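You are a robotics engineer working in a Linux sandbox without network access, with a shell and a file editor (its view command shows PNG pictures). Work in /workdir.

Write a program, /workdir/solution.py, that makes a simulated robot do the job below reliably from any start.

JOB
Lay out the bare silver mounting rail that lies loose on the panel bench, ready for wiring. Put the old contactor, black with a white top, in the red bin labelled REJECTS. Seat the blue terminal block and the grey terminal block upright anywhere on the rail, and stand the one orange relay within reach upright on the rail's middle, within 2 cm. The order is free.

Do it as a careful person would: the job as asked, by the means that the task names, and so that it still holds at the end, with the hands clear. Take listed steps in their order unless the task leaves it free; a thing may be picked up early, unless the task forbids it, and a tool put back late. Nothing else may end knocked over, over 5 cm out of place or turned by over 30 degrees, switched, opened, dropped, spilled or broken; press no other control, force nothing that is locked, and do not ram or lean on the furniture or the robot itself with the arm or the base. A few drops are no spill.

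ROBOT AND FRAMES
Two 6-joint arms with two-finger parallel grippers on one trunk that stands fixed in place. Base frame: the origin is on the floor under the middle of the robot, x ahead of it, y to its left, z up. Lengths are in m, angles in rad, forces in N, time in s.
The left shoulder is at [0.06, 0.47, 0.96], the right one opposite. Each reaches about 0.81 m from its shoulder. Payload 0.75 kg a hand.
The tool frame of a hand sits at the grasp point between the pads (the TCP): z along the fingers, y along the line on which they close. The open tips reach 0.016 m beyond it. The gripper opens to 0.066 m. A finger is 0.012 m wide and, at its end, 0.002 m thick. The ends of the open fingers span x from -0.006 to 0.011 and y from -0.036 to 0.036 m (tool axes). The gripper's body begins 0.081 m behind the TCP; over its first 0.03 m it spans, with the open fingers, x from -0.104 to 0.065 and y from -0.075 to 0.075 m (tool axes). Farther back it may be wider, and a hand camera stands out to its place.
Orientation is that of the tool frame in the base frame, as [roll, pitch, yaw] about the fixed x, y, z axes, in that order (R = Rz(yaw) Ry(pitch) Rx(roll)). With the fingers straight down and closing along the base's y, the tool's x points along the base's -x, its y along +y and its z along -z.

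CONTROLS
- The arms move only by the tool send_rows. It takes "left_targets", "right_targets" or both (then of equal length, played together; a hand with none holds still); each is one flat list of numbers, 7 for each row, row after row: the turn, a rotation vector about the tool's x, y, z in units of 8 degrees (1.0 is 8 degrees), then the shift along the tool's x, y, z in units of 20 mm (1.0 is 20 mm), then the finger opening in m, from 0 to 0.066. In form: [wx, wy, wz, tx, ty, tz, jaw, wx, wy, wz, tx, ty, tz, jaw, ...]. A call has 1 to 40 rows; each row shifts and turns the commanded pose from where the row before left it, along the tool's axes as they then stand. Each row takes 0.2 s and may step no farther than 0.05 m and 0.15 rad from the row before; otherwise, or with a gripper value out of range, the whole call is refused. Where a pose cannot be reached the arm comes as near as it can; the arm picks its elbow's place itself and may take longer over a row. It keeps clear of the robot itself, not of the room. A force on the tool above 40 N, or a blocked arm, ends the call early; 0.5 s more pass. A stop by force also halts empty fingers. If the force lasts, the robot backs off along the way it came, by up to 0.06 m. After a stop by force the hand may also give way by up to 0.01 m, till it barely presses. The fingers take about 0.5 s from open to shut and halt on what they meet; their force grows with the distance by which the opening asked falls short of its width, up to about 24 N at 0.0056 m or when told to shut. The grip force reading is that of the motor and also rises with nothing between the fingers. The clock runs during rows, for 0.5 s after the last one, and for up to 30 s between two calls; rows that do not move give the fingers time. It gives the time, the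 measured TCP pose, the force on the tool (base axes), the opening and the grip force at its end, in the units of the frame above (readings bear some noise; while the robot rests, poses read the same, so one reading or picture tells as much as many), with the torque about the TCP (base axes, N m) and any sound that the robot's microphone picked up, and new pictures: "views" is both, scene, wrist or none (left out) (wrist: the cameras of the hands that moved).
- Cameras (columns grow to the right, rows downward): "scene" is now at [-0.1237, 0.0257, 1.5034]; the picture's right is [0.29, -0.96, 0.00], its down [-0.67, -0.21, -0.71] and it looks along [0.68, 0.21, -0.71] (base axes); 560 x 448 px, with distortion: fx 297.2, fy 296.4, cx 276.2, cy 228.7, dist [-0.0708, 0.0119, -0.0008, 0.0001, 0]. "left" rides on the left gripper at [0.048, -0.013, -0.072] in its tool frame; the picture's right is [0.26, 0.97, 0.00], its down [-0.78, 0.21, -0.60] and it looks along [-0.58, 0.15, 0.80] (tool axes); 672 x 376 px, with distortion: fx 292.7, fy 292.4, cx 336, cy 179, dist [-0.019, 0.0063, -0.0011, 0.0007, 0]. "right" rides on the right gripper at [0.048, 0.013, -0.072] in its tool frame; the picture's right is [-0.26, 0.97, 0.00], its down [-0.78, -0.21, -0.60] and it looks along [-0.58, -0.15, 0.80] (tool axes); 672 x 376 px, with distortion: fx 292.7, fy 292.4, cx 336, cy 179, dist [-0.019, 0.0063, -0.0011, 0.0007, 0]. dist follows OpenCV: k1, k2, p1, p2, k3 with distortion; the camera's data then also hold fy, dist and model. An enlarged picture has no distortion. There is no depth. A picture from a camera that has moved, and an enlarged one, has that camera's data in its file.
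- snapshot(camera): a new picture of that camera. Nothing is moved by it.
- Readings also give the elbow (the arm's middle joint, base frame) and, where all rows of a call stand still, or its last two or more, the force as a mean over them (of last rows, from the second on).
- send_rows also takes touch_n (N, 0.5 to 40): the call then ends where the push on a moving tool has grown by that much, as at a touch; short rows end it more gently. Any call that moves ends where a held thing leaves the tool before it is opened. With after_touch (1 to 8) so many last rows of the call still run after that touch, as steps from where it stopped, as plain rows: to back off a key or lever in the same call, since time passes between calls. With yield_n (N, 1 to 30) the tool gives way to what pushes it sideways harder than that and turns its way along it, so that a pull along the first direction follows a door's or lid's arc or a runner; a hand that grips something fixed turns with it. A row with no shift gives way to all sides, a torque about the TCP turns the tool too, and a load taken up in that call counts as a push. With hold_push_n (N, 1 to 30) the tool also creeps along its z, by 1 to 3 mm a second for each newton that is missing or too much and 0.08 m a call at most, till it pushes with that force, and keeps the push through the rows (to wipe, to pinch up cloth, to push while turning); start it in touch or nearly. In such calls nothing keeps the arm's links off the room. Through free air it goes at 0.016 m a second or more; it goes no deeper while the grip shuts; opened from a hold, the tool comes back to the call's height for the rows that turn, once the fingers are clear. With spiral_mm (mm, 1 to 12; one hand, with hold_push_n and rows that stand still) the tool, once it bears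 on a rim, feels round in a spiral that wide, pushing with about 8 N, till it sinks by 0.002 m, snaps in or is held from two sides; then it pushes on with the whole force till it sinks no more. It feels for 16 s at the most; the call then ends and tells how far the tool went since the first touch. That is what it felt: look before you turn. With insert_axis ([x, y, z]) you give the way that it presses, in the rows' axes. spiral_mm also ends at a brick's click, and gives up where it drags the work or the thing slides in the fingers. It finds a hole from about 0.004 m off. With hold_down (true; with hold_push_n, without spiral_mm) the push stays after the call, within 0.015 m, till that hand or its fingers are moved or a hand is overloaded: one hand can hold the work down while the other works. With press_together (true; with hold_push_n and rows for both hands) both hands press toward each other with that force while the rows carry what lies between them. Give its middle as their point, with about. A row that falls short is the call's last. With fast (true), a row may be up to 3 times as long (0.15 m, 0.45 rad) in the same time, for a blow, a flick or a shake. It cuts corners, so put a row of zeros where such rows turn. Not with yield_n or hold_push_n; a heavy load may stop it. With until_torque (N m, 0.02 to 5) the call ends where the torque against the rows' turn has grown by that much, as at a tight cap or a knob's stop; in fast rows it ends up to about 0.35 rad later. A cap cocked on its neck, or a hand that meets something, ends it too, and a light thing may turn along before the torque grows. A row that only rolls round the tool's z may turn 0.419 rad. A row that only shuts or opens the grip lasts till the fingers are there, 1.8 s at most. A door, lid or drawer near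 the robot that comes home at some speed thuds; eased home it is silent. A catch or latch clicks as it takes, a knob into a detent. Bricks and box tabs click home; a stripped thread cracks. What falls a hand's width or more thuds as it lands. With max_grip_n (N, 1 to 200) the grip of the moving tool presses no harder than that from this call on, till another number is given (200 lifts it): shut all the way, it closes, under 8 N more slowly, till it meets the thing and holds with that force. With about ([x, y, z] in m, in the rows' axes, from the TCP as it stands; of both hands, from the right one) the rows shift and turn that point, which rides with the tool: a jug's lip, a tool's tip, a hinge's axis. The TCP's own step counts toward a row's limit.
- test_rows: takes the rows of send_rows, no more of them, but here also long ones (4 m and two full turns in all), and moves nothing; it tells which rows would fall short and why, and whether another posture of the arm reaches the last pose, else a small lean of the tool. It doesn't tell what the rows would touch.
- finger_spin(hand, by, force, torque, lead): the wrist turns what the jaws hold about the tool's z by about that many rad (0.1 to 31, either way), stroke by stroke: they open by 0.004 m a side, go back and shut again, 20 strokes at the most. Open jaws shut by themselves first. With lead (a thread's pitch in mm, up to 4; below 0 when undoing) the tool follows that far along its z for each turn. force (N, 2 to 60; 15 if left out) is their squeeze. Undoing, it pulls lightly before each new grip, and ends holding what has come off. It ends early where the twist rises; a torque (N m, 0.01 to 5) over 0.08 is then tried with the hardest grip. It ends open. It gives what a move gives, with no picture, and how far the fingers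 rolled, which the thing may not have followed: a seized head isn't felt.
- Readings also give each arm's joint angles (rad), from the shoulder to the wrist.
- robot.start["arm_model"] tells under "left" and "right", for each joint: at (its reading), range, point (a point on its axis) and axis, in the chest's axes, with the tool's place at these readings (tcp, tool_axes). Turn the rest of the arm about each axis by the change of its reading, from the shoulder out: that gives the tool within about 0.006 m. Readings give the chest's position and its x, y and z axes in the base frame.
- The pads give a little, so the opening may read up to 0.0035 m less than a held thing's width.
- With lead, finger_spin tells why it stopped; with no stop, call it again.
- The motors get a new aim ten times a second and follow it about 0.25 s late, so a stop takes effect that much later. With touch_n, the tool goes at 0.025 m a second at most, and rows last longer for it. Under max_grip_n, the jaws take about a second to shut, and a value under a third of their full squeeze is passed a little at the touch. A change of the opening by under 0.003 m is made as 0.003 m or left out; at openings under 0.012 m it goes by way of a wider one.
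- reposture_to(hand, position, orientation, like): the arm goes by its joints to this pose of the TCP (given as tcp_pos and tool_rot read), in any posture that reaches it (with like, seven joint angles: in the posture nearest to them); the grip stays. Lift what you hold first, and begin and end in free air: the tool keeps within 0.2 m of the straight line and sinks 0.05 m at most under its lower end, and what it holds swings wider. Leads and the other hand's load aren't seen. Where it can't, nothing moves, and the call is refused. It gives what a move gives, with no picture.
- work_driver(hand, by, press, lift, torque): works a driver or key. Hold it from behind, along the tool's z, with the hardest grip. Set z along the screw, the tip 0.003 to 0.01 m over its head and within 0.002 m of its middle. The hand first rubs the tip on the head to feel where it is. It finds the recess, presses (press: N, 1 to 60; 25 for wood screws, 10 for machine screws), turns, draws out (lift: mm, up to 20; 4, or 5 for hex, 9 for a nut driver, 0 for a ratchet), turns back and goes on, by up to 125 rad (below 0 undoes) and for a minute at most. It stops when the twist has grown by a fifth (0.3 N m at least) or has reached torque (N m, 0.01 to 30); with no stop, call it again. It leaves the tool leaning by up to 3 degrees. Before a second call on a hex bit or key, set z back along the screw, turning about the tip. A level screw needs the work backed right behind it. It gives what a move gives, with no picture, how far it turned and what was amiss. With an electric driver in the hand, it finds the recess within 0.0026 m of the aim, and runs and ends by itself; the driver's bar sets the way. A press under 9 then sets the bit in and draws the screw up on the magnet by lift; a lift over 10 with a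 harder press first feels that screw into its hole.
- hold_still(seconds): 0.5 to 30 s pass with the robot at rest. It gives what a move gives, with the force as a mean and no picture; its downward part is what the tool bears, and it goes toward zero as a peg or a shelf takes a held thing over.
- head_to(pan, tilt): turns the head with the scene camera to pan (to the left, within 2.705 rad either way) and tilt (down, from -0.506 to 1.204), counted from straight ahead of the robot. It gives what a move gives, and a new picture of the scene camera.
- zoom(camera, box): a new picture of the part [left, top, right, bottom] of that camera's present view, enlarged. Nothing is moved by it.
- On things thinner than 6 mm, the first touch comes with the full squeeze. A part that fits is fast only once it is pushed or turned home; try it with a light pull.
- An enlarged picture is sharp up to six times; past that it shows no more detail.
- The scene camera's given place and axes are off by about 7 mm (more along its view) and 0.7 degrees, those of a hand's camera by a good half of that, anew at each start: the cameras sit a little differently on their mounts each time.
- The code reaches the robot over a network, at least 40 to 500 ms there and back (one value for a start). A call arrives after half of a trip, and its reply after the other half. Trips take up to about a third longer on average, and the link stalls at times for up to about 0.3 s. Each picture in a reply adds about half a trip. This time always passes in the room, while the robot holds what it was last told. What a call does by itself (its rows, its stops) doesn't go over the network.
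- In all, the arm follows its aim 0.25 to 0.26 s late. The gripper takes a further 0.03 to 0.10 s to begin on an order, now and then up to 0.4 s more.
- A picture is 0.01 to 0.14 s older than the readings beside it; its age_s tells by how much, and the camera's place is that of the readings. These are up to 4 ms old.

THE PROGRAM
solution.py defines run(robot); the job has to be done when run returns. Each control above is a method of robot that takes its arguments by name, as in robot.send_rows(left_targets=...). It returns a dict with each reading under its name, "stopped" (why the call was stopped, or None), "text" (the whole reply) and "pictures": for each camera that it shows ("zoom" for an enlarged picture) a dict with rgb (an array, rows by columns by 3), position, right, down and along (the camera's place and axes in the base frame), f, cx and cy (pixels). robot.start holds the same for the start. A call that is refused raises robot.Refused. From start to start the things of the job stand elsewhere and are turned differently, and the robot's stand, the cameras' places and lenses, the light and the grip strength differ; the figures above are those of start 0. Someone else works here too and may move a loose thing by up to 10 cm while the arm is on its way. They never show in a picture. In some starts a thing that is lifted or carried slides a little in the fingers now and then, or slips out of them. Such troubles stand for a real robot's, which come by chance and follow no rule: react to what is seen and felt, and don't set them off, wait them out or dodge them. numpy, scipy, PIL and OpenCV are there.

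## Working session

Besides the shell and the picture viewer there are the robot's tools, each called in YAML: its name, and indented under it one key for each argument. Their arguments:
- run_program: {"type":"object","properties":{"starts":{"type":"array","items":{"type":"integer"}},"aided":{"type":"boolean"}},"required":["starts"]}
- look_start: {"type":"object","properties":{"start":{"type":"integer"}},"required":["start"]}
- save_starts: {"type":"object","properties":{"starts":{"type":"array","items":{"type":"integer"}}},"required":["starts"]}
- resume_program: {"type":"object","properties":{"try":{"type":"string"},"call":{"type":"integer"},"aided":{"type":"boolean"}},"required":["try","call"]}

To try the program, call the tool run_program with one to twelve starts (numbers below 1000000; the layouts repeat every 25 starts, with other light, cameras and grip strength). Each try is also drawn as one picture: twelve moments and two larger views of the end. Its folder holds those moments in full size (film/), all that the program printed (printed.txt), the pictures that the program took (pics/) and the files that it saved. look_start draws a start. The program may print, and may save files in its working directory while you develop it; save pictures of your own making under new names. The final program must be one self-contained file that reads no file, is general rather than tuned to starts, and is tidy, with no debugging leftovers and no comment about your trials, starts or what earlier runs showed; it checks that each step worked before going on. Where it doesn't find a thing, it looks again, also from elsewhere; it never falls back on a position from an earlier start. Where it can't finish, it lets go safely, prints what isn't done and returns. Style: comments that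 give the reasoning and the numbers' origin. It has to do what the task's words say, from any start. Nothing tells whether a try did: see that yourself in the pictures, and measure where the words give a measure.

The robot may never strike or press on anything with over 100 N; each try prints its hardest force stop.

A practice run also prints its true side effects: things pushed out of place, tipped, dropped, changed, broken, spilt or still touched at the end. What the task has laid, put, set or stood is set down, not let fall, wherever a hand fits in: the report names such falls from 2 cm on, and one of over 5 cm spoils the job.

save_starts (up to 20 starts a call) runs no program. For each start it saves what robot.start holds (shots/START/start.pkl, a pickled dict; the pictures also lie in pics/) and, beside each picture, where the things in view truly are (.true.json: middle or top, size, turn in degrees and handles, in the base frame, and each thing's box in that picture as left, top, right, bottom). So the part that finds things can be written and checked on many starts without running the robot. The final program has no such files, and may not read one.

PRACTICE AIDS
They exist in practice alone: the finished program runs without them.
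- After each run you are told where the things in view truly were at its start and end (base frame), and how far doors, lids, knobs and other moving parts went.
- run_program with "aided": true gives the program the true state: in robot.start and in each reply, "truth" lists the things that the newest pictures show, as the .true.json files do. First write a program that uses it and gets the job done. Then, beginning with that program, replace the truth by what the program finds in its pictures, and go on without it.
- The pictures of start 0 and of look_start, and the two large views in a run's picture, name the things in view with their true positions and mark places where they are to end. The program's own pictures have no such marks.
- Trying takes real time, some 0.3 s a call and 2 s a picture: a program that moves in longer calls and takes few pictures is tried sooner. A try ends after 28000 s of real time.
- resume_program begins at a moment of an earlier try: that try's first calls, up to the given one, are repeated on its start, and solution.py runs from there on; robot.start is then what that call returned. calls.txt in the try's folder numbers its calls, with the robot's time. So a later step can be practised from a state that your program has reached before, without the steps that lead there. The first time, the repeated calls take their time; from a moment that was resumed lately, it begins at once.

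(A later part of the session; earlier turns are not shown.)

```bash
cd /workdir && wc -l src/*.py && cat src/1_shapes.py src/2_vision.py
```

```text
  224 src/1_shapes.py
  388 src/2_vision.py
  209 src/3_bench.py
  492 src/4_hand.py
  233 src/5_plan.py
  242 src/6_job.py
 1788 total
"""Lay out a mounting rail: contactor into the rejects bin, relay and two terminal blocks onto the rail.

How it works
- Every part is known by its shape and colours. Its pose is found by laying the shape's outline on
  the colour edges of a picture.
- The scene camera gives a map of the bench. The arms' readings are millimetres and degrees off, so
  close to the work the hand camera finds the hand itself in that map, and the last steps of a grasp
  or a set-down go by what it sees.
- A planner picks hand, grasp and goal so that the arm reaches and the hand stays clear. What one
  grasp cannot do (too far, or fallen over) is done by way of a free spot on the bench.
- After each move the bench is surveyed anew, and the next move follows from what is seen.

Units are m and rad; poses are 4 x 4 matrices in the base frame.
"""
from collections import namedtuple
from copy import copy
from functools import lru_cache

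import cv2
import numpy as np
from numpy.linalg import inv, norm
from scipy.spatial import ConvexHull
from scipy.spatial.transform import Rotation

# ---------------------------------------------------------------- geometry

UP = np.array([0.0, 0.0, 1.0])
FINGERS_DOWN = np.diag([-1.0, 1.0, -1.0])
DEG = np.pi / 180


def turn(vector):
    return Rotation.from_rotvec(np.asarray(vector, float)).as_matrix()


def turn_vector(matrix):
    return Rotation.from_matrix(matrix[..., :3, :3]).as_rotvec()


def pose_of(place=(0, 0, 0), axes=np.eye(3)):
    pose = np.eye(4)
    pose[:3, :3], pose[:3, 3] = axes, place
    return pose


def shifted(pose, by):
    return pose_of(by) @ pose


def carry(pose, points):
    """Points given in the frame of a pose (or of a stack of poses), in the base frame."""
    pose = np.asarray(pose)
    if pose.ndim == 2:
        return np.asarray(points) @ pose[:3, :3].T + pose[:3, 3]
    return np.asarray(points) @ pose[:, :3, :3].transpose(0, 2, 1) + pose[:, None, :3, 3]


def angle_between(a, b):
    return norm(turn_vector(a[:3, :3].T @ b[:3, :3]))


def lean_of(pose):
    """Angle between a thing's own up and the vertical."""
    return np.arccos(np.clip(pose[..., 2, 2], -1, 1))


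def levelled(pose, up=UP):
    """A thing's axes, turned the least that makes one of them parallel to up."""
    axes = pose[:3, :3]
    nearest = max([*axes.T, *-axes.T], key=lambda axis: axis @ up)
    return Rotation.align_vectors([up], [nearest])[0].as_matrix() @ axes


def wrap(angle):
    return (angle + np.pi) % (2 * np.pi) - np.pi


def ramp(value, zero, one):
    return np.clip((value - zero) / (one - zero), 0, 1)


def tool_axes(heading, tilt, roll=0.0):
    """Fingers down, then swung by tilt toward heading. With tilt > 0 the hand camera is underneath."""
    return Rotation.from_euler("ZYX", [heading, -tilt, roll]).as_matrix() @ FINGERS_DOWN


# ---------------------------------------------------------------- shapes

BLUE, ORANGE, RED, LIGHT, DARK, TEAL = range(6)


class Shape:
    """A rigid thing made of convex solids of one paint each.

    Only the first `traced` solids give outline edges; the rest merely hide what is behind them.
    """

    def __init__(self, solids, traced=None):
        self.solids = [np.array(corners, float) for corners, _ in solids]
        self.paints = [paint for _, paint in solids]
        self.faces, ends, edge_paints = [], [], []
        for index, (corners, paint) in enumerate(zip(self.solids, self.paints)):
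            planes = ConvexHull(corners).equations
            planes = planes[np.unique(np.round(planes, 5) + 0.0, axis=0, return_index=True)[1]]
            self.faces.append(planes)
            if traced is None or index < traced:
                # Two corners that share two faces are the ends of an edge.
                on = (np.abs(corners @ planes[:, :3].T + planes[:, 3]) < 1e-6).astype(int)
                pairs = np.argwhere(np.triu(on @ on.T >= 2, 1))
                ends.extend(corners[pairs])
                edge_paints.extend([paint] * len(pairs))
        self.edges, self.edge_paints = np.array(ends), np.array(edge_paints)
        self.corners = np.concatenate(self.solids)
        self.middle = (self.corners.min(0) + self.corners.max(0)) / 2
        self.radius = norm(self.corners - self.middle, axis=1).max()
        # Points along the edges, for clearance tests.
        self.frame = np.unique(np.round(np.concatenate(
            [np.linspace(a, b, int(norm(b - a) / 0.015) + 2) for a, b in self.edges]), 3), axis=0)


def both(value):
    return -value, value


def box(xs, ys, zs):
    return [(x, y, z) for x in xs for y in ys for z in zs]


def bevelled(x, y, bevel, z):
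    """The corners of a level rectangle with its four corners cut off."""
    return [(a * (x - cut), b * (y - bevel + cut), z)
            for a in (1, -1) for b in (1, -1) for cut in (0, bevel)]


def block_shape(paint):
    return Shape([(box(both(0.028), both(0.008), (0, 0.0276))
                   + box(both(0.016), both(0.008), (0.0437,)), paint)])


def rail_shape():
    """A 35 x 7.5 mm top-hat rail that lies on its web, so things stand on its two flanges."""
    def strips(ys, zs, paint):
        return [(box(both(0.0997), side * np.array(ys), zs), paint) for side in (1, -1)]

    # From outside its shiny walls mirror the mat, so they count as mat and give no outline.
    return Shape([(box(both(0.0997), both(0.0122), (0, 0.001)), LIGHT)]
                 + strips((0.0118, 0.0124), (0.001, 0.0062), LIGHT) + strips((0.0118, 0.0175), (0.0062, 0.0072), LIGHT)
                 + strips((0.0124, 0.0132), (0, 0.0062), TEAL), traced=5)


def bin_shape():
    """Two side walls, back, floor, the low front lip (toward -y) and the hook at the back."""
    profile = [(0.0803, 0), (0.0803, 0.069), (-0.0616, 0.069), (-0.0879, 0.031), (-0.0803, 0)]
    solids = [[(side * x, y, z) for x in (0.0685, 0.0725) for y, z in profile] for side in (1, -1)]
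    solids += [box(both(0.0725), (0.0755, 0.0803), (0, 0.069)),
               box(both(0.0725), both(0.0803), (0, 0.003)),
               [(x, y + wall, z) for x in both(0.0725) for y, z in profile[3:] for wall in (0, 0.004)],
               box(both(0.0596), (0.0803, 0.0905), (0.058, 0.0685))]
    return Shape([(corners, RED) for corners in solids])


@lru_cache(maxsize=None)
def finger_shape(opening):
    """Both fingers in the tool frame: their last 31 mm exactly, the rest as a generous hull."""
    tip = ((-0.0009, 0.0091), (0.0, 0.001), (0.0161,))
    waist = ((-0.012, 0.0152), (0.0031, 0.0152), (-0.015,))
    root = ((-0.024, 0.030), (0.004, 0.036), (-0.048, -0.064))
    return Shape([([(x, side * (opening / 2 + y), z) for x, y, z in box(*a) + box(*b)], DARK)
                  for a, b in ((tip, waist), (waist, root)) for side in (1, -1)], traced=2)


# The parts' dimensions, measured from enlarged pictures. Each origin is the middle of the foot.
SHAPES = {
    "bin": bin_shape(),
    "blue block": block_shape(BLUE),
    "contactor": Shape([
        (box(both(0.022), both(0.0368), (0, 0.0504)), DARK),
        (box(both(0.022), both(0.0205), (0.0504, 0.0785)), LIGHT)]),
    "relay": Shape([
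        (bevelled(0.0175, 0.0175, 0.0005, 0) + bevelled(0.0175, 0.0175, 0.0005, 0.0106), DARK),
        (bevelled(0.0175, 0.0175, 0.003, 0.0106) + bevelled(0.0175, 0.0175, 0.003, 0.052)
         + bevelled(0.0151, 0.0151, 0.003, 0.0542), ORANGE)]),
    "rail": rail_shape(),
    "grey block": block_shape(LIGHT),
}
BASES = {"contactor": "bin", "relay": "rail", "grey block": "rail", "blue block": "rail"}    # where each goes
BENCH_Z = 0.86        # height of the panel bench's top
RAIL_TOP = 0.0075     # the flanges, above the bench
BIN_FLOOR = 0.003     # the bin's floor, above the bench

# The ways a thing can rest: the turn from upright, and after which turn about the vertical it
# looks the same again. Upright comes first.
Rest = namedtuple("Rest", "axes period")
UPRIGHT, ON_Y, ON_X, UPENDED = (turn(v) for v in
                                ((0, 0, 0), (np.pi / 2, 0, 0), (0, np.pi / 2, 0), (np.pi, 0, 0)))
OBLONG_RESTS = [Rest(UPRIGHT, np.pi), Rest(ON_Y, 2 * np.pi), Rest(ON_X, 2 * np.pi), Rest(UPENDED, np.pi)]
RESTS = {
    "bin": [Rest(UPRIGHT, 2 * np.pi)],
    "rail": [Rest(UPRIGHT, np.pi)],
    "relay": [Rest(UPRIGHT, np.pi / 2), Rest(ON_Y, 2 * np.pi), Rest(UPENDED, np.pi / 2)],
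    "contactor": OBLONG_RESTS, "blue block": OBLONG_RESTS, "grey block": OBLONG_RESTS,
}


def resting(name, axes, x, y, level=BENCH_Z):
    """The pose of a thing with these axes, its middle over (x, y) and its lowest point at level."""
    shape = SHAPES[name]
    middle = axes @ shape.middle
    return pose_of((x - middle[0], y - middle[1], level - (shape.corners @ axes[2]).min()), axes)


def middle_of(name, pose):
    return carry(pose, SHAPES[name].middle)


def lowest_of(name, pose):
    return carry(pose, SHAPES[name].corners)[:, 2].min()


def apart(name, pose, other):
    """How far a thing's corners lie from those at another pose; turns that look alike count for nothing."""
    corners = SHAPES[name].corners
    return norm(carry(pose, corners)[:, None] - carry(other, corners), axis=2).min(1).max()


# ---------------------------------------------------------------- pictures

BENCH_RGB = np.array([92.0, 155.0, 152.0])    # the bench mat in neutral light: the white balance


class View:
    """An undistorted picture with its camera, and for each paint a map (0..1) of where it shows."""

    def __init__(self, picture, close=False):
        self.close = close       # from a hand, whose own shade may dim the paints
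        self.focal = np.array([picture["f"], picture.get("fy", picture["f"])], float)
        self.centre = np.array([picture["cx"], picture["cy"]], float)
        left, _, right = np.linalg.svd(
            np.column_stack([picture["right"], picture["down"], picture["along"]]))
        self.pose = pose_of(picture["position"], left @ right)
        rgb = np.asarray(picture["rgb"])
        if "dist" in picture:
            lens = np.array([[self.focal[0], 0, self.centre[0]],
                             [0, self.focal[1], self.centre[1]], [0, 0, 1]])
            rgb = cv2.undistort(rgb, lens, np.asarray(picture["dist"], float))
        self.size = np.array(rgb.shape[1::-1])
        rgb = cv2.GaussianBlur(rgb.astype(np.float32), (0, 0), 0.6)
        green, blue = self.tints(rgb)
        mat = (green > 0.27) & (green < 1.0) & (np.abs(blue) < 0.25) & (rgb[..., 1] > 70)
        if mat.mean() > 0.02:
            rgb = (rgb * (BENCH_RGB / np.median(rgb[mat], axis=0))).astype(np.float32)
        self.rgb = rgb
        # After balancing, (green, blue) is about (0.5, 0) for the mat, (0, 0) for grey, (1.6, 0.9)
        # for blue, (-0.5, -1.3) for orange and (-2, -0.5) for red; the ramps lie in between.
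        # In the bin, white turns pink (green -0.45) and black a dim red.
        green, blue = self.tints(rgb)
        bright = rgb.max(2)
        red = ramp(green, -0.7, -1.0) * (ramp(bright, 35, 55) if close else ramp(bright, 70, 90))
        self.paints = np.array([
            ramp(blue, 0.25, 0.45) * ramp(bright, 45, 70),
            ramp(blue, -0.3, -0.5) * ramp(green, 0.05, -0.15) * ramp(green, -1.15, -0.9)
            * ramp(bright, 60, 90),
            red,
            ramp(green, 0.36, 0.22) * ramp(green, -0.7, -0.5) * ramp(np.abs(blue), 0.32, 0.2)
            * (ramp(bright, 30, 45) if close else ramp(bright, 65, 90)),
            ramp(bright, 85, 60) * (1 - red),
            ramp(green, 0.24, 0.36) * ramp(np.abs(blue), 0.3, 0.18) * ramp(bright, 60, 85),
        ], np.float32)

    @staticmethod
    def tints(rgb):
        """Log ratios green/red and blue/green, which shading leaves alone."""
        logs = np.log(rgb + 4)
        return logs[..., 1] - logs[..., 0], logs[..., 2] - logs[..., 1]

    def project(self, points):
        local = (np.asarray(points) - self.pose[:3, 3]) @ self.pose[:3, :3]
        return local[..., :2] / np.maximum(local[..., 2:], 1e-3) * self.focal + self.centre, local[..., 2]

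    def rays(self, pixels):
        flat = (np.asarray(pixels, float) - self.centre) / self.focal
        return np.concatenate([flat, np.ones(flat.shape[:-1] + (1,))], -1) @ self.pose[:3, :3].T

    def at_height(self, pixels, z):
        """Where the pixels' rays come down to height z (far away, for rays that never do)."""
        rays = self.rays(pixels)
        return self.pose[:3, 3] + rays * ((z - self.pose[2, 3]) / np.minimum(rays[..., 2:], -1e-3))

    def shows(self, pixels, border=0):
        return ((pixels >= border) & (pixels <= self.size - 1 - border)).all(-1)

    def paint_at(self, paints, pixels):
        """The share of the given paints at the nearest pixels."""
        column, row = np.moveaxis(np.clip(np.rint(pixels), 0, self.size - 1).astype(int), -1, 0)
        return self.paints[paints, row, column]

    def first_hits(self, pixels, things):
        """Depth, paint and index of the thing that each pixel would show (inf, -1, -1 for none)."""
        rays = self.rays(pixels)
        units = rays / norm(rays, axis=1)[:, None]
        depth = np.full(len(rays), np.inf)
        paint, owner = np.full((2, len(rays)), -1)
        for index, (shape, pose) in enumerate(things):
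            to_middle = carry(pose, shape.middle) - self.pose[:3, 3]
            near = np.flatnonzero(to_middle @ to_middle - (units @ to_middle) ** 2 < shape.radius ** 2)
            if not len(near):
                continue
            eye = (self.pose[:3, 3] - pose[:3, 3]) @ pose[:3, :3]
            local = rays[near] @ pose[:3, :3]
            for planes, solid_paint in zip(shape.faces, shape.paints):
                rate = local @ planes[:, :3].T
                rate[np.abs(rate) < 1e-12] = 1e-12
                crossing = -(planes[:, :3] @ eye + planes[:, 3]) / rate
                enter = np.where(rate < 0, crossing, -np.inf).max(1)
                leave = np.where(rate > 0, crossing, np.inf).min(1)
                hit = (enter > 0) & (enter < leave) & (enter < depth[near])
                depth[near[hit]], paint[near[hit]], owner[near[hit]] = enter[hit], solid_paint, index
        return depth, paint, owner


def sample(image, pixels):
    return cv2.remap(image, pixels.astype(np.float32), None, cv2.INTER_LINEAR,
                     borderMode=cv2.BORDER_REPLICATE)


# ---------------------------------------------------------------- laying shapes on pictures
# A "thing" below is a pair (shape, pose).

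# Points of a shape where its paint ends, their pixels and outward normals, the paint, and whether
# what lies behind is another thing of the same paint.
Outline = namedtuple("Outline", "points pixels normals paints alike")


def outline(view, things, index, spacing=4):
    """The visible outline of one of the things, a point every few pixels; None if nothing shows."""
    shape, pose = things[index]
    ends, depth = view.project(carry(pose, shape.edges))
    counts = np.minimum(norm(ends[:, 0] - ends[:, 1], axis=1) / spacing, 120).astype(int)
    counts[depth.max(1) < 0.02] = 0
    edge = np.repeat(np.arange(len(counts)), counts)
    share = (np.arange(len(edge)) - (np.cumsum(counts) - counts)[edge] + 0.5) / counts[edge]
    along = shape.edges[edge, 1] - shape.edges[edge, 0]
    points = shape.edges[edge, 0] + share[:, None] * along
    pixels, depth = view.project(carry(pose, points))
    keep = view.shows(pixels, 4) & (depth > 0.02)
    keep[keep] = view.first_hits(pixels[keep], things)[0] > depth[keep] - 0.0004
    if not keep.any():
        return None
    points, pixels, paints = points[keep], pixels[keep], shape.edge_paints[edge[keep]]
    tangents = view.project(carry(pose, points + 0.01 * along[keep]))[0] - pixels
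    normals = tangents[:, ::-1] * (-1, 1) / norm(tangents, axis=1)[:, None]
    # Look close by and a little farther out on both sides: the thing's paint must fill just one.
    probes = pixels + np.array([0.3, 2.3, -0.3, -2.3])[:, None, None] * normals
    _, seen, owner = (v.reshape(4, -1) for v in view.first_hits(probes.reshape(-1, 2), things))
    own = (seen == paints) & (owner == index)
    keep = (own[0] == own[1]) & (own[2] == own[3]) & (own[0] != own[2])
    if not keep.any():
        return None
    normals[own[0]] *= -1
    alike = np.where(own[0], seen[3], seen[1]) == paints
    return Outline(points[keep], pixels[keep], normals[keep], paints[keep], alike[keep])


def find_edges(view, line, reach):
    """For each outline point, how far out (pixels, within reach) the edge lies, and if there is one."""
    side = 6                                                  # half pixels averaged on either side
    steps = np.arange(-2 * reach - side, 2 * reach + side + 1) / 2
    inner = np.arange(side, len(steps) - side)
    probes = line.pixels[:, None] + steps[:, None] * line.normals[:, None]

    def drop(profile):
        total = np.cumsum(np.insert(profile, 0, 0, axis=1), axis=1)
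        return (total[:, inner] - total[:, inner - side]
                - total[:, inner + side + 1] + total[:, inner + 1]) / side

    strength = np.zeros((len(probes), len(inner)))
    for paint in np.unique(line.paints):
        rows = line.paints == paint
        strength[rows] = drop(sample(view.paints[paint], probes[rows]))
    if reach <= 4:
        # Labels reach up to some edges; there it is enough that the mat begins.
        strength = np.maximum(strength, -0.8 * drop(sample(view.paints[TEAL], probes)))
    rows = line.alike | view.close
    if rows.any():
        # With like paint on both sides only a step in brightness tells, so trust it close by alone.
        contrast = np.abs(drop(np.log(sample(view.rgb, probes[rows]).mean(2) + 20)))
        strength[rows] = np.maximum(strength[rows] * ~line.alike[rows, None],
                                    0.75 * contrast / (contrast + 0.06) * (np.abs(steps[inner]) <= 4))
    best = np.argmax(strength - 0.15 * np.abs(steps[inner]) / reach, axis=1)
    found = strength[np.arange(len(best)), best] > 0.5
    offsets = steps[inner][best]
    for _ in range(2):
        # To a fraction of a pixel: where the colour is half way between its two sides.
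        across = offsets[:, None] + np.arange(-2.5, 2.6, 0.5)
        colours = sample(view.rgb, line.pixels[:, None] + across[..., None] * line.normals[:, None])
        colours = colours - colours[:, -2:].mean(1, keepdims=True)
        inside = colours[:, :2].mean(1, keepdims=True)
        share = np.clip((colours * inside).sum(2) / ((inside ** 2).sum(2) + 1), 0, 1)
        offsets = offsets + np.clip(share.sum(1) / 2 - 2.75, -1, 1)
    return offsets, found & view.shows(line.pixels + offsets[:, None] * line.normals, 3)


def agreement(view, things, index):
    """How well a thing's outline and filling match the picture (0..1), and on how many points."""
    line = outline(view, things, index)
    if line is None:
        return 0.0, 0
    offsets, found = find_edges(view, line, 3)
    good = found & (np.abs(offsets) < 1.5)
    # Where the same paint goes on beyond the outline, a missing edge counts only half.
    mute = ~good & (view.paint_at(line.paints, line.pixels + 3 * line.normals) > 0.5) \
        & (view.paint_at(line.paints, line.pixels - 2 * line.normals) > 0.5)
    score = good.sum() / (len(good) - 0.5 * mute.sum())
    low, high = line.pixels.min(0), line.pixels.max(0)
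    grid = np.stack(np.meshgrid(*np.linspace(low, high, 16).T), -1).reshape(-1, 2)
    _, paint, owner = view.first_hits(grid, things)
    if (owner == index).any():
        # Labels and screws cover up to half of a part.
        score *= ramp(view.paint_at(paint[owner == index], grid[owner == index]).mean(), 0.2, 0.5)
    return float(score), len(good)


def best_shift(view, line, radius, stride=2):
    """The shift within radius (pixels) that best lays an outline on its paint, and its score."""
    span = np.arange(-(radius // stride), radius // stride + 1) * stride
    shifts = np.stack(np.meshgrid(span, span), -1).reshape(-1, 2)
    every = slice(None, None, len(line.pixels) // 60 + 1)
    pixels, normals, paints = line.pixels[every, None], line.normals[every, None], line.paints[every, None]
    gap = 1.0 + stride
    inside, outside = pixels - gap * normals + shifts, pixels + gap * normals + shifts
    scores = (np.maximum(view.paint_at(paints, inside) - view.paint_at(paints, outside), 0)
              * view.shows(outside)).mean(0)
    best = np.argmax(scores - 0.05 * norm(shifts, axis=1) / radius)
    return shifts[best], scores[best]


def fit(view, things, play, reaches=(10, 6, 3, 3), used=None, riding=(), pivot=None, shift=None):
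    """Adjust poses till the outlines lie on the picture's edges; returns the things, adjusted.

    play maps a thing's index, or "camera", to how far it may be off: three shifts and three turns,
    in the base frame's axes. The camera (view.pose, changed in place) turns about pivot, and the
    riding things go with it. Only the used things' edges count. shift, in pixels, is a first guess
    of where they lie. Each round seeks the edges within its reach and solves by Gauss-Newton, with
    Cauchy weights against stray edges.
    """
    things, first, first_camera = list(things), list(things), view.pose
    keys = list(play)
    spread = np.concatenate([play[key] for key in keys])
    change = np.zeros(len(spread))
    used = [k for k in range(len(things)) if k not in riding] if used is None else used
    pivot = first_camera[:3, 3] if pivot is None else pivot

    def moved(pose, about, by):
        return pose_of(about + by[:3], turn(by[3:])) @ pose_of(-about) @ pose

    for reach in reaches if shift is None else (None, *reaches):
        matches = []
        for index in used:
            line = outline(view, things, index)
            if line is not None and reach is None:
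                matches.append((index, line.points, line.normals, line.pixels + shift))
            elif line is not None:
                offsets, found = find_edges(view, line, reach)
                edges = line.pixels + offsets[:, None] * line.normals
                matches.append((index, line.points[found], line.normals[found], edges[found]))
        for _ in range(4):
            matrix, pull = np.diag(spread ** -2), -change / spread ** 2
            for index, points, normals, edges in matches:
                pose = things[index][1]
                points = carry(pose, points)
                pixels, depth = view.project(points)
                misses = ((edges - pixels) * normals).sum(1)
                slope = np.column_stack([normals * view.focal, -(normals * (pixels - view.centre)).sum(1)])
                slope = slope / depth[:, None] @ view.pose[:3, :3].T
                jacobian = np.zeros((len(misses), len(keys), 6))
                if index in play:
                    jacobian[:, keys.index(index)] = np.hstack([slope, np.cross(points - pose[:3, 3], slope)])
                if "camera" in play:
                    slot = keys.index("camera")
                    arm = points - pivot - change[6 * slot:6 * slot + 3]
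                    jacobian[:, slot] = -np.hstack([slope, np.cross(arm, slope)])
                jacobian = jacobian.reshape(len(misses), len(spread))
                # Points of one edge share their error, so each counts as a fraction of a measurement.
                weights = np.full(len(misses), 0.02) if reach is None \
                    else (0.5 / reach) / (1 + (4 * misses / reach) ** 2)
                matrix += jacobian.T @ (jacobian * weights[:, None])
                pull += jacobian.T @ (weights * misses)
            change += np.linalg.solve(matrix, pull)
            for key, by in zip(keys, change.reshape(-1, 6)):
                if key == "camera":
                    view.pose = moved(first_camera, pivot, by)
                    for index in riding:
                        things[index] = first[index][0], moved(first[index][1], pivot, by)
                else:
                    things[key] = first[key][0], moved(first[key][1], first[key][1][:3, 3], by)
    return things


def level_play(shift, spin):
    """Play for a thing that stays on its level, as it rests."""
    return np.array([shift, shift, 1e-6, 1e-6, 1e-6, spin])


def free_play(shift, spin):
    return np.repeat([shift, spin], 3)


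# ---------------------------------------------------------------- finding things

# Agreements: one that no other pose would beat, a good match, and the least that is believed.
CLEAN, SURE, LIKELY = 0.93, 0.8, 0.55
KEY_PAINT = {"bin": RED, "blue block": BLUE, "relay": ORANGE,
             "contactor": LIGHT, "rail": LIGHT, "grey block": LIGHT}


def things_of(poses):
    return [(SHAPES[name], pose) for name, pose in poses.items()]


def refine(view, name, pose, others, play=level_play(0.02, 0.3), reaches=(8, 5, 3, 3)):
    """Fit one thing among the others, which may hide it; returns (score, pose)."""
    things = fit(view, [(SHAPES[name], pose)] + others, {0: play}, reaches, used=[0])
    score, count = agreement(view, things, 0)
    # A sliver proves little: the score fades as less than half of the outline stays unhidden.
    whole = outline(view, things[:1], 0)
    if whole is None or count < 10:
        return 0.0, things[0][1]
    return score * ramp(count / len(whole.points), 0.1, 0.45), things[0][1]


def merit(found):
    """Of a (score, pose). A thing is taken to have fallen over only if that fits clearly better."""
    return -1 if found[1] is None else found[0] - 0.08 * (lean_of(found[1]) > 0.5)


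def seeds_for(view, name, others, allowed):
    """Places about 35 mm apart where the thing's paint shows and no other thing accounts for it."""
    shape = SHAPES[name]
    mask = ((view.paints[KEY_PAINT[name]] > 0.5) & (view.rgb.max(2) > 70)).astype(np.uint8)
    if KEY_PAINT[name] == LIGHT:
        # Light patches over 90 mm across (floor, base plate, printer) are none of the parts.
        width = int(0.09 * view.focal[0] / view.project(view.at_height(view.size / 2, BENCH_Z))[1])
        if 3 < width < 120:
            disc = cv2.getStructuringElement(cv2.MORPH_ELLIPSE, (width, width))
            mask -= cv2.morphologyEx(mask, cv2.MORPH_OPEN, disc) & mask
    mask = cv2.erode(mask, np.ones((3, 3), np.uint8))
    pixels = 2.0 * np.argwhere(mask[::2, ::2])[:, ::-1]
    height = 0.06 if name == "contactor" else shape.middle[2]        # where the key paint is
    places = view.at_height(pixels, BENCH_Z + height)
    keep = allowed(places)
    keep[keep] = view.first_hits(pixels[keep], others)[1] != KEY_PAINT[name]
    places, seeds = places[keep], []
    spacing = 0.08 if name == "bin" else 0.035
    while len(places):
        cells, which, counts = np.unique(np.floor(places[:, :2] / spacing), axis=0,
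                                         return_inverse=True, return_counts=True)
        if counts.max() < 3:
            break
        seed = places[which.ravel() == counts.argmax()].mean(0)
        seed = places[norm(places - seed, axis=1) < 1.5 * spacing].mean(0) * 0.5 + seed * 0.5
        seeds.append(seed)
        gone = (norm(places - seed, axis=1) < spacing) | (which.ravel() == counts.argmax())
        places = places[~gone]
    return seeds[:40]


def stands_out(view, name, pose, others):
    """Whether a match lies within the picture and has mat (or bin) about it, unlike a patch of floor."""
    line = outline(view, [(SHAPES[name], pose)] + others, 0)
    if line is None or view.shows(view.project(carry(pose, SHAPES[name].frame))[0]).mean() < 0.8:
        return False
    beyond = line.pixels + 3 * line.normals
    return (view.paint_at(TEAL, beyond) + view.paint_at(RED, beyond)).mean() > 0.15


def search(view, name, others, allowed):
    """Seek a thing wherever allowed(places) holds, upright first; returns (score, pose)."""
    shape = SHAPES[name]
    seeds = seeds_for(view, name, others, allowed)
    spin = {"rail": 6, "bin": 10}.get(name, 15) * DEG
    best = (0.0, None)
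    for rest in RESTS[name]:
        guesses = []
        for seed in seeds:
            scale = view.focal[0] / view.project(seed)[1]                # pixels a metre
            radius = int(scale * (0.06 if name == "bin" else 0.035)) + 2
            for yaw in np.arange(0, rest.period - 1e-6, spin):
                axes = turn(yaw * UP) @ rest.axes
                pose = resting(name, axes, *seed[:2])
                line = outline(view, [(shape, pose)], 0, spacing=3)
                if line is None or len(line.points) < 10:
                    continue
                shift, score = best_shift(view, line, radius, stride=max(2, radius // 12))
                middle = middle_of(name, pose)
                place = view.at_height(view.project(middle)[0] + shift, middle[2])
                guesses.append((score, resting(name, axes, *place[:2])))
        tried = []
        for score, pose in sorted(guesses, key=lambda guess: -guess[0]):
            if score < 0.2 or len(tried) == 8:
                break
            if any(norm((pose - other)[:3, 3]) < 0.012 and angle_between(pose, other) < 1.5 * spin
                   for other in tried):
                continue
            tried.append(pose)
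            found = refine(view, name, pose, others)
            if (merit(found) > merit(best) and allowed(middle_of(name, found[1])[None])[0]
                    and stands_out(view, name, found[1], others)):
                best = found
        if best[0] > CLEAN:
            break
    return best
```

```bash
cd /workdir && cat src/3_bench.py; ls src; cat src/0*.py 2>/dev/null
```

```text
# ---------------------------------------------------------------- the map of the bench

SHOULDERS = {"left": np.array([0.06, 0.47, 0.96]), "right": np.array([0.06, -0.47, 0.96])}
HEAD_TILT = 0.8          # looks at the bench 0.5 m ahead
CLUTTER_HEIGHT = 0.04    # taken for whatever else lies on the mat (tools, a cable gland, a base plate)

# A grid of places on the bench's plane, and those that an arm's 0.81 m could get to.
CELL = 0.003
GRID = np.stack(np.meshgrid(np.arange(0.1, 1.0, CELL), np.arange(-1.0, 1.1, CELL), BENCH_Z,
                            indexing="ij"), -1)[:, :, 0]
IN_REACH = np.min([norm(GRID - shoulder, axis=2) for shoulder in SHOULDERS.values()], axis=0) < 0.81


class Trouble(Exception):
    """A step did not go as planned."""


def cells_of(points):
    """Grid rows and columns of points, ready for indexing."""
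    return tuple(np.clip(np.rint((points[..., k] - GRID[0, 0, k]) / CELL), 0, GRID.shape[k] - 1).astype(np.int32)
                 for k in (0, 1))


def hull_cells(points):
    """The cells within the convex hull of points, seen from above."""
    mask = np.zeros(GRID.shape[:2], np.uint8)
    cv2.fillConvexPoly(mask, cv2.convexHull(np.column_stack(cells_of(points)[::-1])), 1)
    return mask > 0


def distance_to(mask):
    return CELL * cv2.distanceTransform(1 - mask.astype(np.uint8), cv2.DIST_L2, 5)


def mat_cells(view):
    """The cells where the picture shows bare mat, and all of the bench's top that lies between them."""
    pixels, depth = view.project(GRID)
    bare = (depth > 0) & view.shows(pixels) & (view.paint_at(TEAL, pixels) > 0.5)
    count, labels, stats, _ = cv2.connectedComponentsWithStats((distance_to(~bare) > CELL).astype(np.uint8))
    if count < 2:
        return bare, np.zeros_like(bare)
    return bare, hull_cells(GRID[labels == 1 + stats[1:, cv2.CC_STAT_AREA].argmax()])


class Obstacles:
    """What stands on the bench, taken as columns from the bench up to each solid's top."""

    def __init__(self, poses, clutter):
        layers = {BENCH_Z + CLUTTER_HEIGHT: clutter}
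        for name, pose in poses.items():
            for solid in SHAPES[name].solids:
                corners = carry(pose, solid)
                top = np.ceil(corners[:, 2].max() / 0.002) * 0.002
                layers[top] = hull_cells(corners) | layers.get(top, False)
        self.layers = [(top, distance_to(mask)) for top, mask in layers.items() if mask.any()]

    def gap(self, points, above=0.0):
        """Each point's distance to the nearest column that reaches higher than above; 0.1 at most."""
        cells, heights = cells_of(points), points[..., 2].astype(np.float32)
        squares = np.full(heights.shape, 0.01, np.float32)
        for top, distances in self.layers:
            if top > above:
                squares = np.minimum(squares, distances[cells] ** 2 + np.maximum(heights - np.float32(top), 0) ** 2)
        return np.sqrt(squares)


class Bench:
    """Where the things are, as the scene camera sees them. A thing in a hand is not in the map."""

    def __init__(self, robot):
        self.robot = robot
        self.poses = {}
        self.pan = robot.start["head pan, tilt"][0]
        self.top = np.zeros(GRID.shape[:2], bool)
        self.clutter = np.zeros(GRID.shape[:2], bool)
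        self.scene = None
        self.seen_close = None       # a thing that a hand has just seen better than the next survey can

    def obstacles(self, without=None):
        return Obstacles(self.others(without), self.clutter)

    def others(self, name):
        return {other: pose for other, pose in self.poses.items() if other != name}

    def turn_head(self, pan):
        self.scene = View(self.robot.head_to(pan=float(pan), tilt=HEAD_TILT)["pictures"]["scene"])

    def aim(self):
        """Find the bench's top and face the part of it that is within reach."""
        for pan in (self.pan, 0.7, -0.7):
            self.turn_head(pan)
            self.top |= mat_cells(self.scene)[1]
            if (self.top & IN_REACH).sum() * CELL ** 2 > 0.1:
                break
        if not (self.top & IN_REACH).any():
            raise Trouble("the bench is not in sight")
        middle = GRID[self.top & IN_REACH].mean(0) - self.scene.pose[:3, 3]
        self.pan = np.arctan2(middle[1], middle[0])
        self.turn_head(self.pan)
        self.top = hull_cells(GRID[self.top | mat_cells(self.scene)[1]])

    def enlarged(self, points):
        """A new scene picture, enlarged to the part that shows these points."""
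        pixels = np.clip(self.scene.project(points)[0], 0, self.scene.size)
        low, high = np.maximum(pixels.min(0) - 8, 0), np.minimum(pixels.max(0) + 8, self.scene.size)
        return View(self.robot.zoom(camera="scene", box=[int(v) for v in (*low, *high)])["pictures"]["zoom"])

    def overview(self):
        places = GRID[self.top & IN_REACH]
        return self.enlarged(np.concatenate([places, places + 0.08 * UP]))

    def level_under(self, name, pose):
        """The height of what a thing at this place must be resting on."""
        if name in ("bin", "rail"):
            return BENCH_Z
        if "bin" in self.poses:
            x, y, _ = carry(inv(self.poses["bin"]), middle_of(name, pose))
            if abs(x) < 0.07 and abs(y) < 0.08:
                return BENCH_Z + BIN_FLOOR
        if "rail" in self.poses:
            x, y, _ = carry(inv(self.poses["rail"]) @ pose, SHAPES[name].frame).T
            if ((np.abs(x) < 0.097) & (np.abs(y) < 0.013)).any() or (y.min() < 0 < y.max() and abs(x.mean()) < 0.1):
                return BENCH_Z + RAIL_TOP
        return BENCH_Z

    def settle(self, view, name, pose):
        """Fit a thing near this pose, resting on whatever lies there; returns (score, pose)."""
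        others = things_of(self.others(name))
        score, pose = refine(view, name, pose, others)
        rise = self.level_under(name, pose) - lowest_of(name, pose)
        if abs(rise) > 0.001:
            # Slide it along the line of sight, which leaves its picture as it is.
            middle = middle_of(name, pose)
            place = view.at_height(view.project(middle)[0], middle[2] + rise)
            score, pose = refine(view, name, shifted(pose, place - middle), others)
        return score, pose

    def seek(self, view, name, around=None):
        """Search the bench within reach, or only near a place; returns (score, pose)."""
        region = IN_REACH & (distance_to(self.top) < 0.012)
        if around is not None:
            region &= norm(GRID - around, axis=2) < 0.2
        score, pose = search(view, name, things_of(self.others(name)), lambda places: region[cells_of(places)])
        return (score, pose) if pose is None else self.settle(view, name, pose)

    def update(self, view, names, anywhere=True, least=LIKELY):
        """Find the named things in a picture: where they were, else nearby, else anywhere."""
        scores, sought_among = {}, {}
        for _ in range(2):         # twice, as a half hidden thing matches only once its screen is known
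            for name in names:
                last = self.poses.get(name)
                best = (0.0, None) if last is None else self.settle(view, name, last)
                if best[0] < CLEAN and sought_among.get(name) != set(self.others(name)):
                    sought_among[name] = set(self.others(name))
                    if last is not None:
                        nearby = self.seek(view, name, last[:3, 3])
                        best = nearby if merit(nearby) > merit(best) + 0.03 else best
                    if best[0] < LIKELY and anywhere:
                        best = max(best, self.seek(view, name), key=merit)
                scores[name] = best[0]
                if best[0] > least:
                    self.poses[name] = best[1]
        return scores

    def glance(self):
        """Bring the map up to date with an arm in the picture: what it hides stays as it was."""
        return self.update(self.overview(), list(self.poses), anywhere=False, least=SURE)

    def survey(self):
        """Map the bench, with the arms out of the picture."""
        view = self.overview()
        scores = self.update(view, [name for name in SHAPES if name != self.seen_close])
        self.seen_close = None
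        for name in [name for name in self.poses if scores.get(name, 1) < SURE]:
            # A weak match gets a second chance, enlarged further.
            around = middle_of(name, self.poses[name]) + np.array(box(*[both(SHAPES[name].radius + 0.04)] * 2, [0]))
            scores[name] = max(scores[name], self.update(self.enlarged(around), [name], anywhere=False)[name])
            if scores[name] <= LIKELY:
                del self.poses[name]
        self.find_clutter(view)
        return scores

    def missing(self):
        return [name for name in SHAPES if name not in self.poses]

    def find_clutter(self, view):
        """Clutter is what is neither mat nor a known thing, and over 12 mm wide (unlike scratches)."""
        bare, top = mat_cells(view)
        known = ~top
        for name, pose in self.poses.items():
            known |= hull_cells(view.at_height(view.project(carry(pose, SHAPES[name].corners))[0], BENCH_Z))
        unknown = ~bare & (distance_to(known) > 0.008)
        self.clutter = unknown & (distance_to(distance_to(~unknown) > 0.007) < 0.01)

    def is_done(self, name):
        """Whether a part is where the job wants it, with some room to spare."""
        if name not in self.poses or BASES[name] not in self.poses:
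            return False
        pose = inv(self.poses[BASES[name]]) @ self.poses[name]
        x, y, _ = np.abs(middle_of(name, pose))
        if name == "contactor":
            return x < 0.055 and y < 0.065 and lowest_of(name, pose) < 0.015
        if lean_of(pose) > 10 * DEG or pose[2, 3] < RAIL_TOP / 2:
            return False
        if name == "relay":
            return x < 0.014 and y < 0.008
        return x < 0.091 and y < 0.012 and abs(pose[0, 0]) < np.sin(30 * DEG)
1_shapes.py
2_vision.py
3_bench.py
4_hand.py
5_plan.py
6_job.py
```

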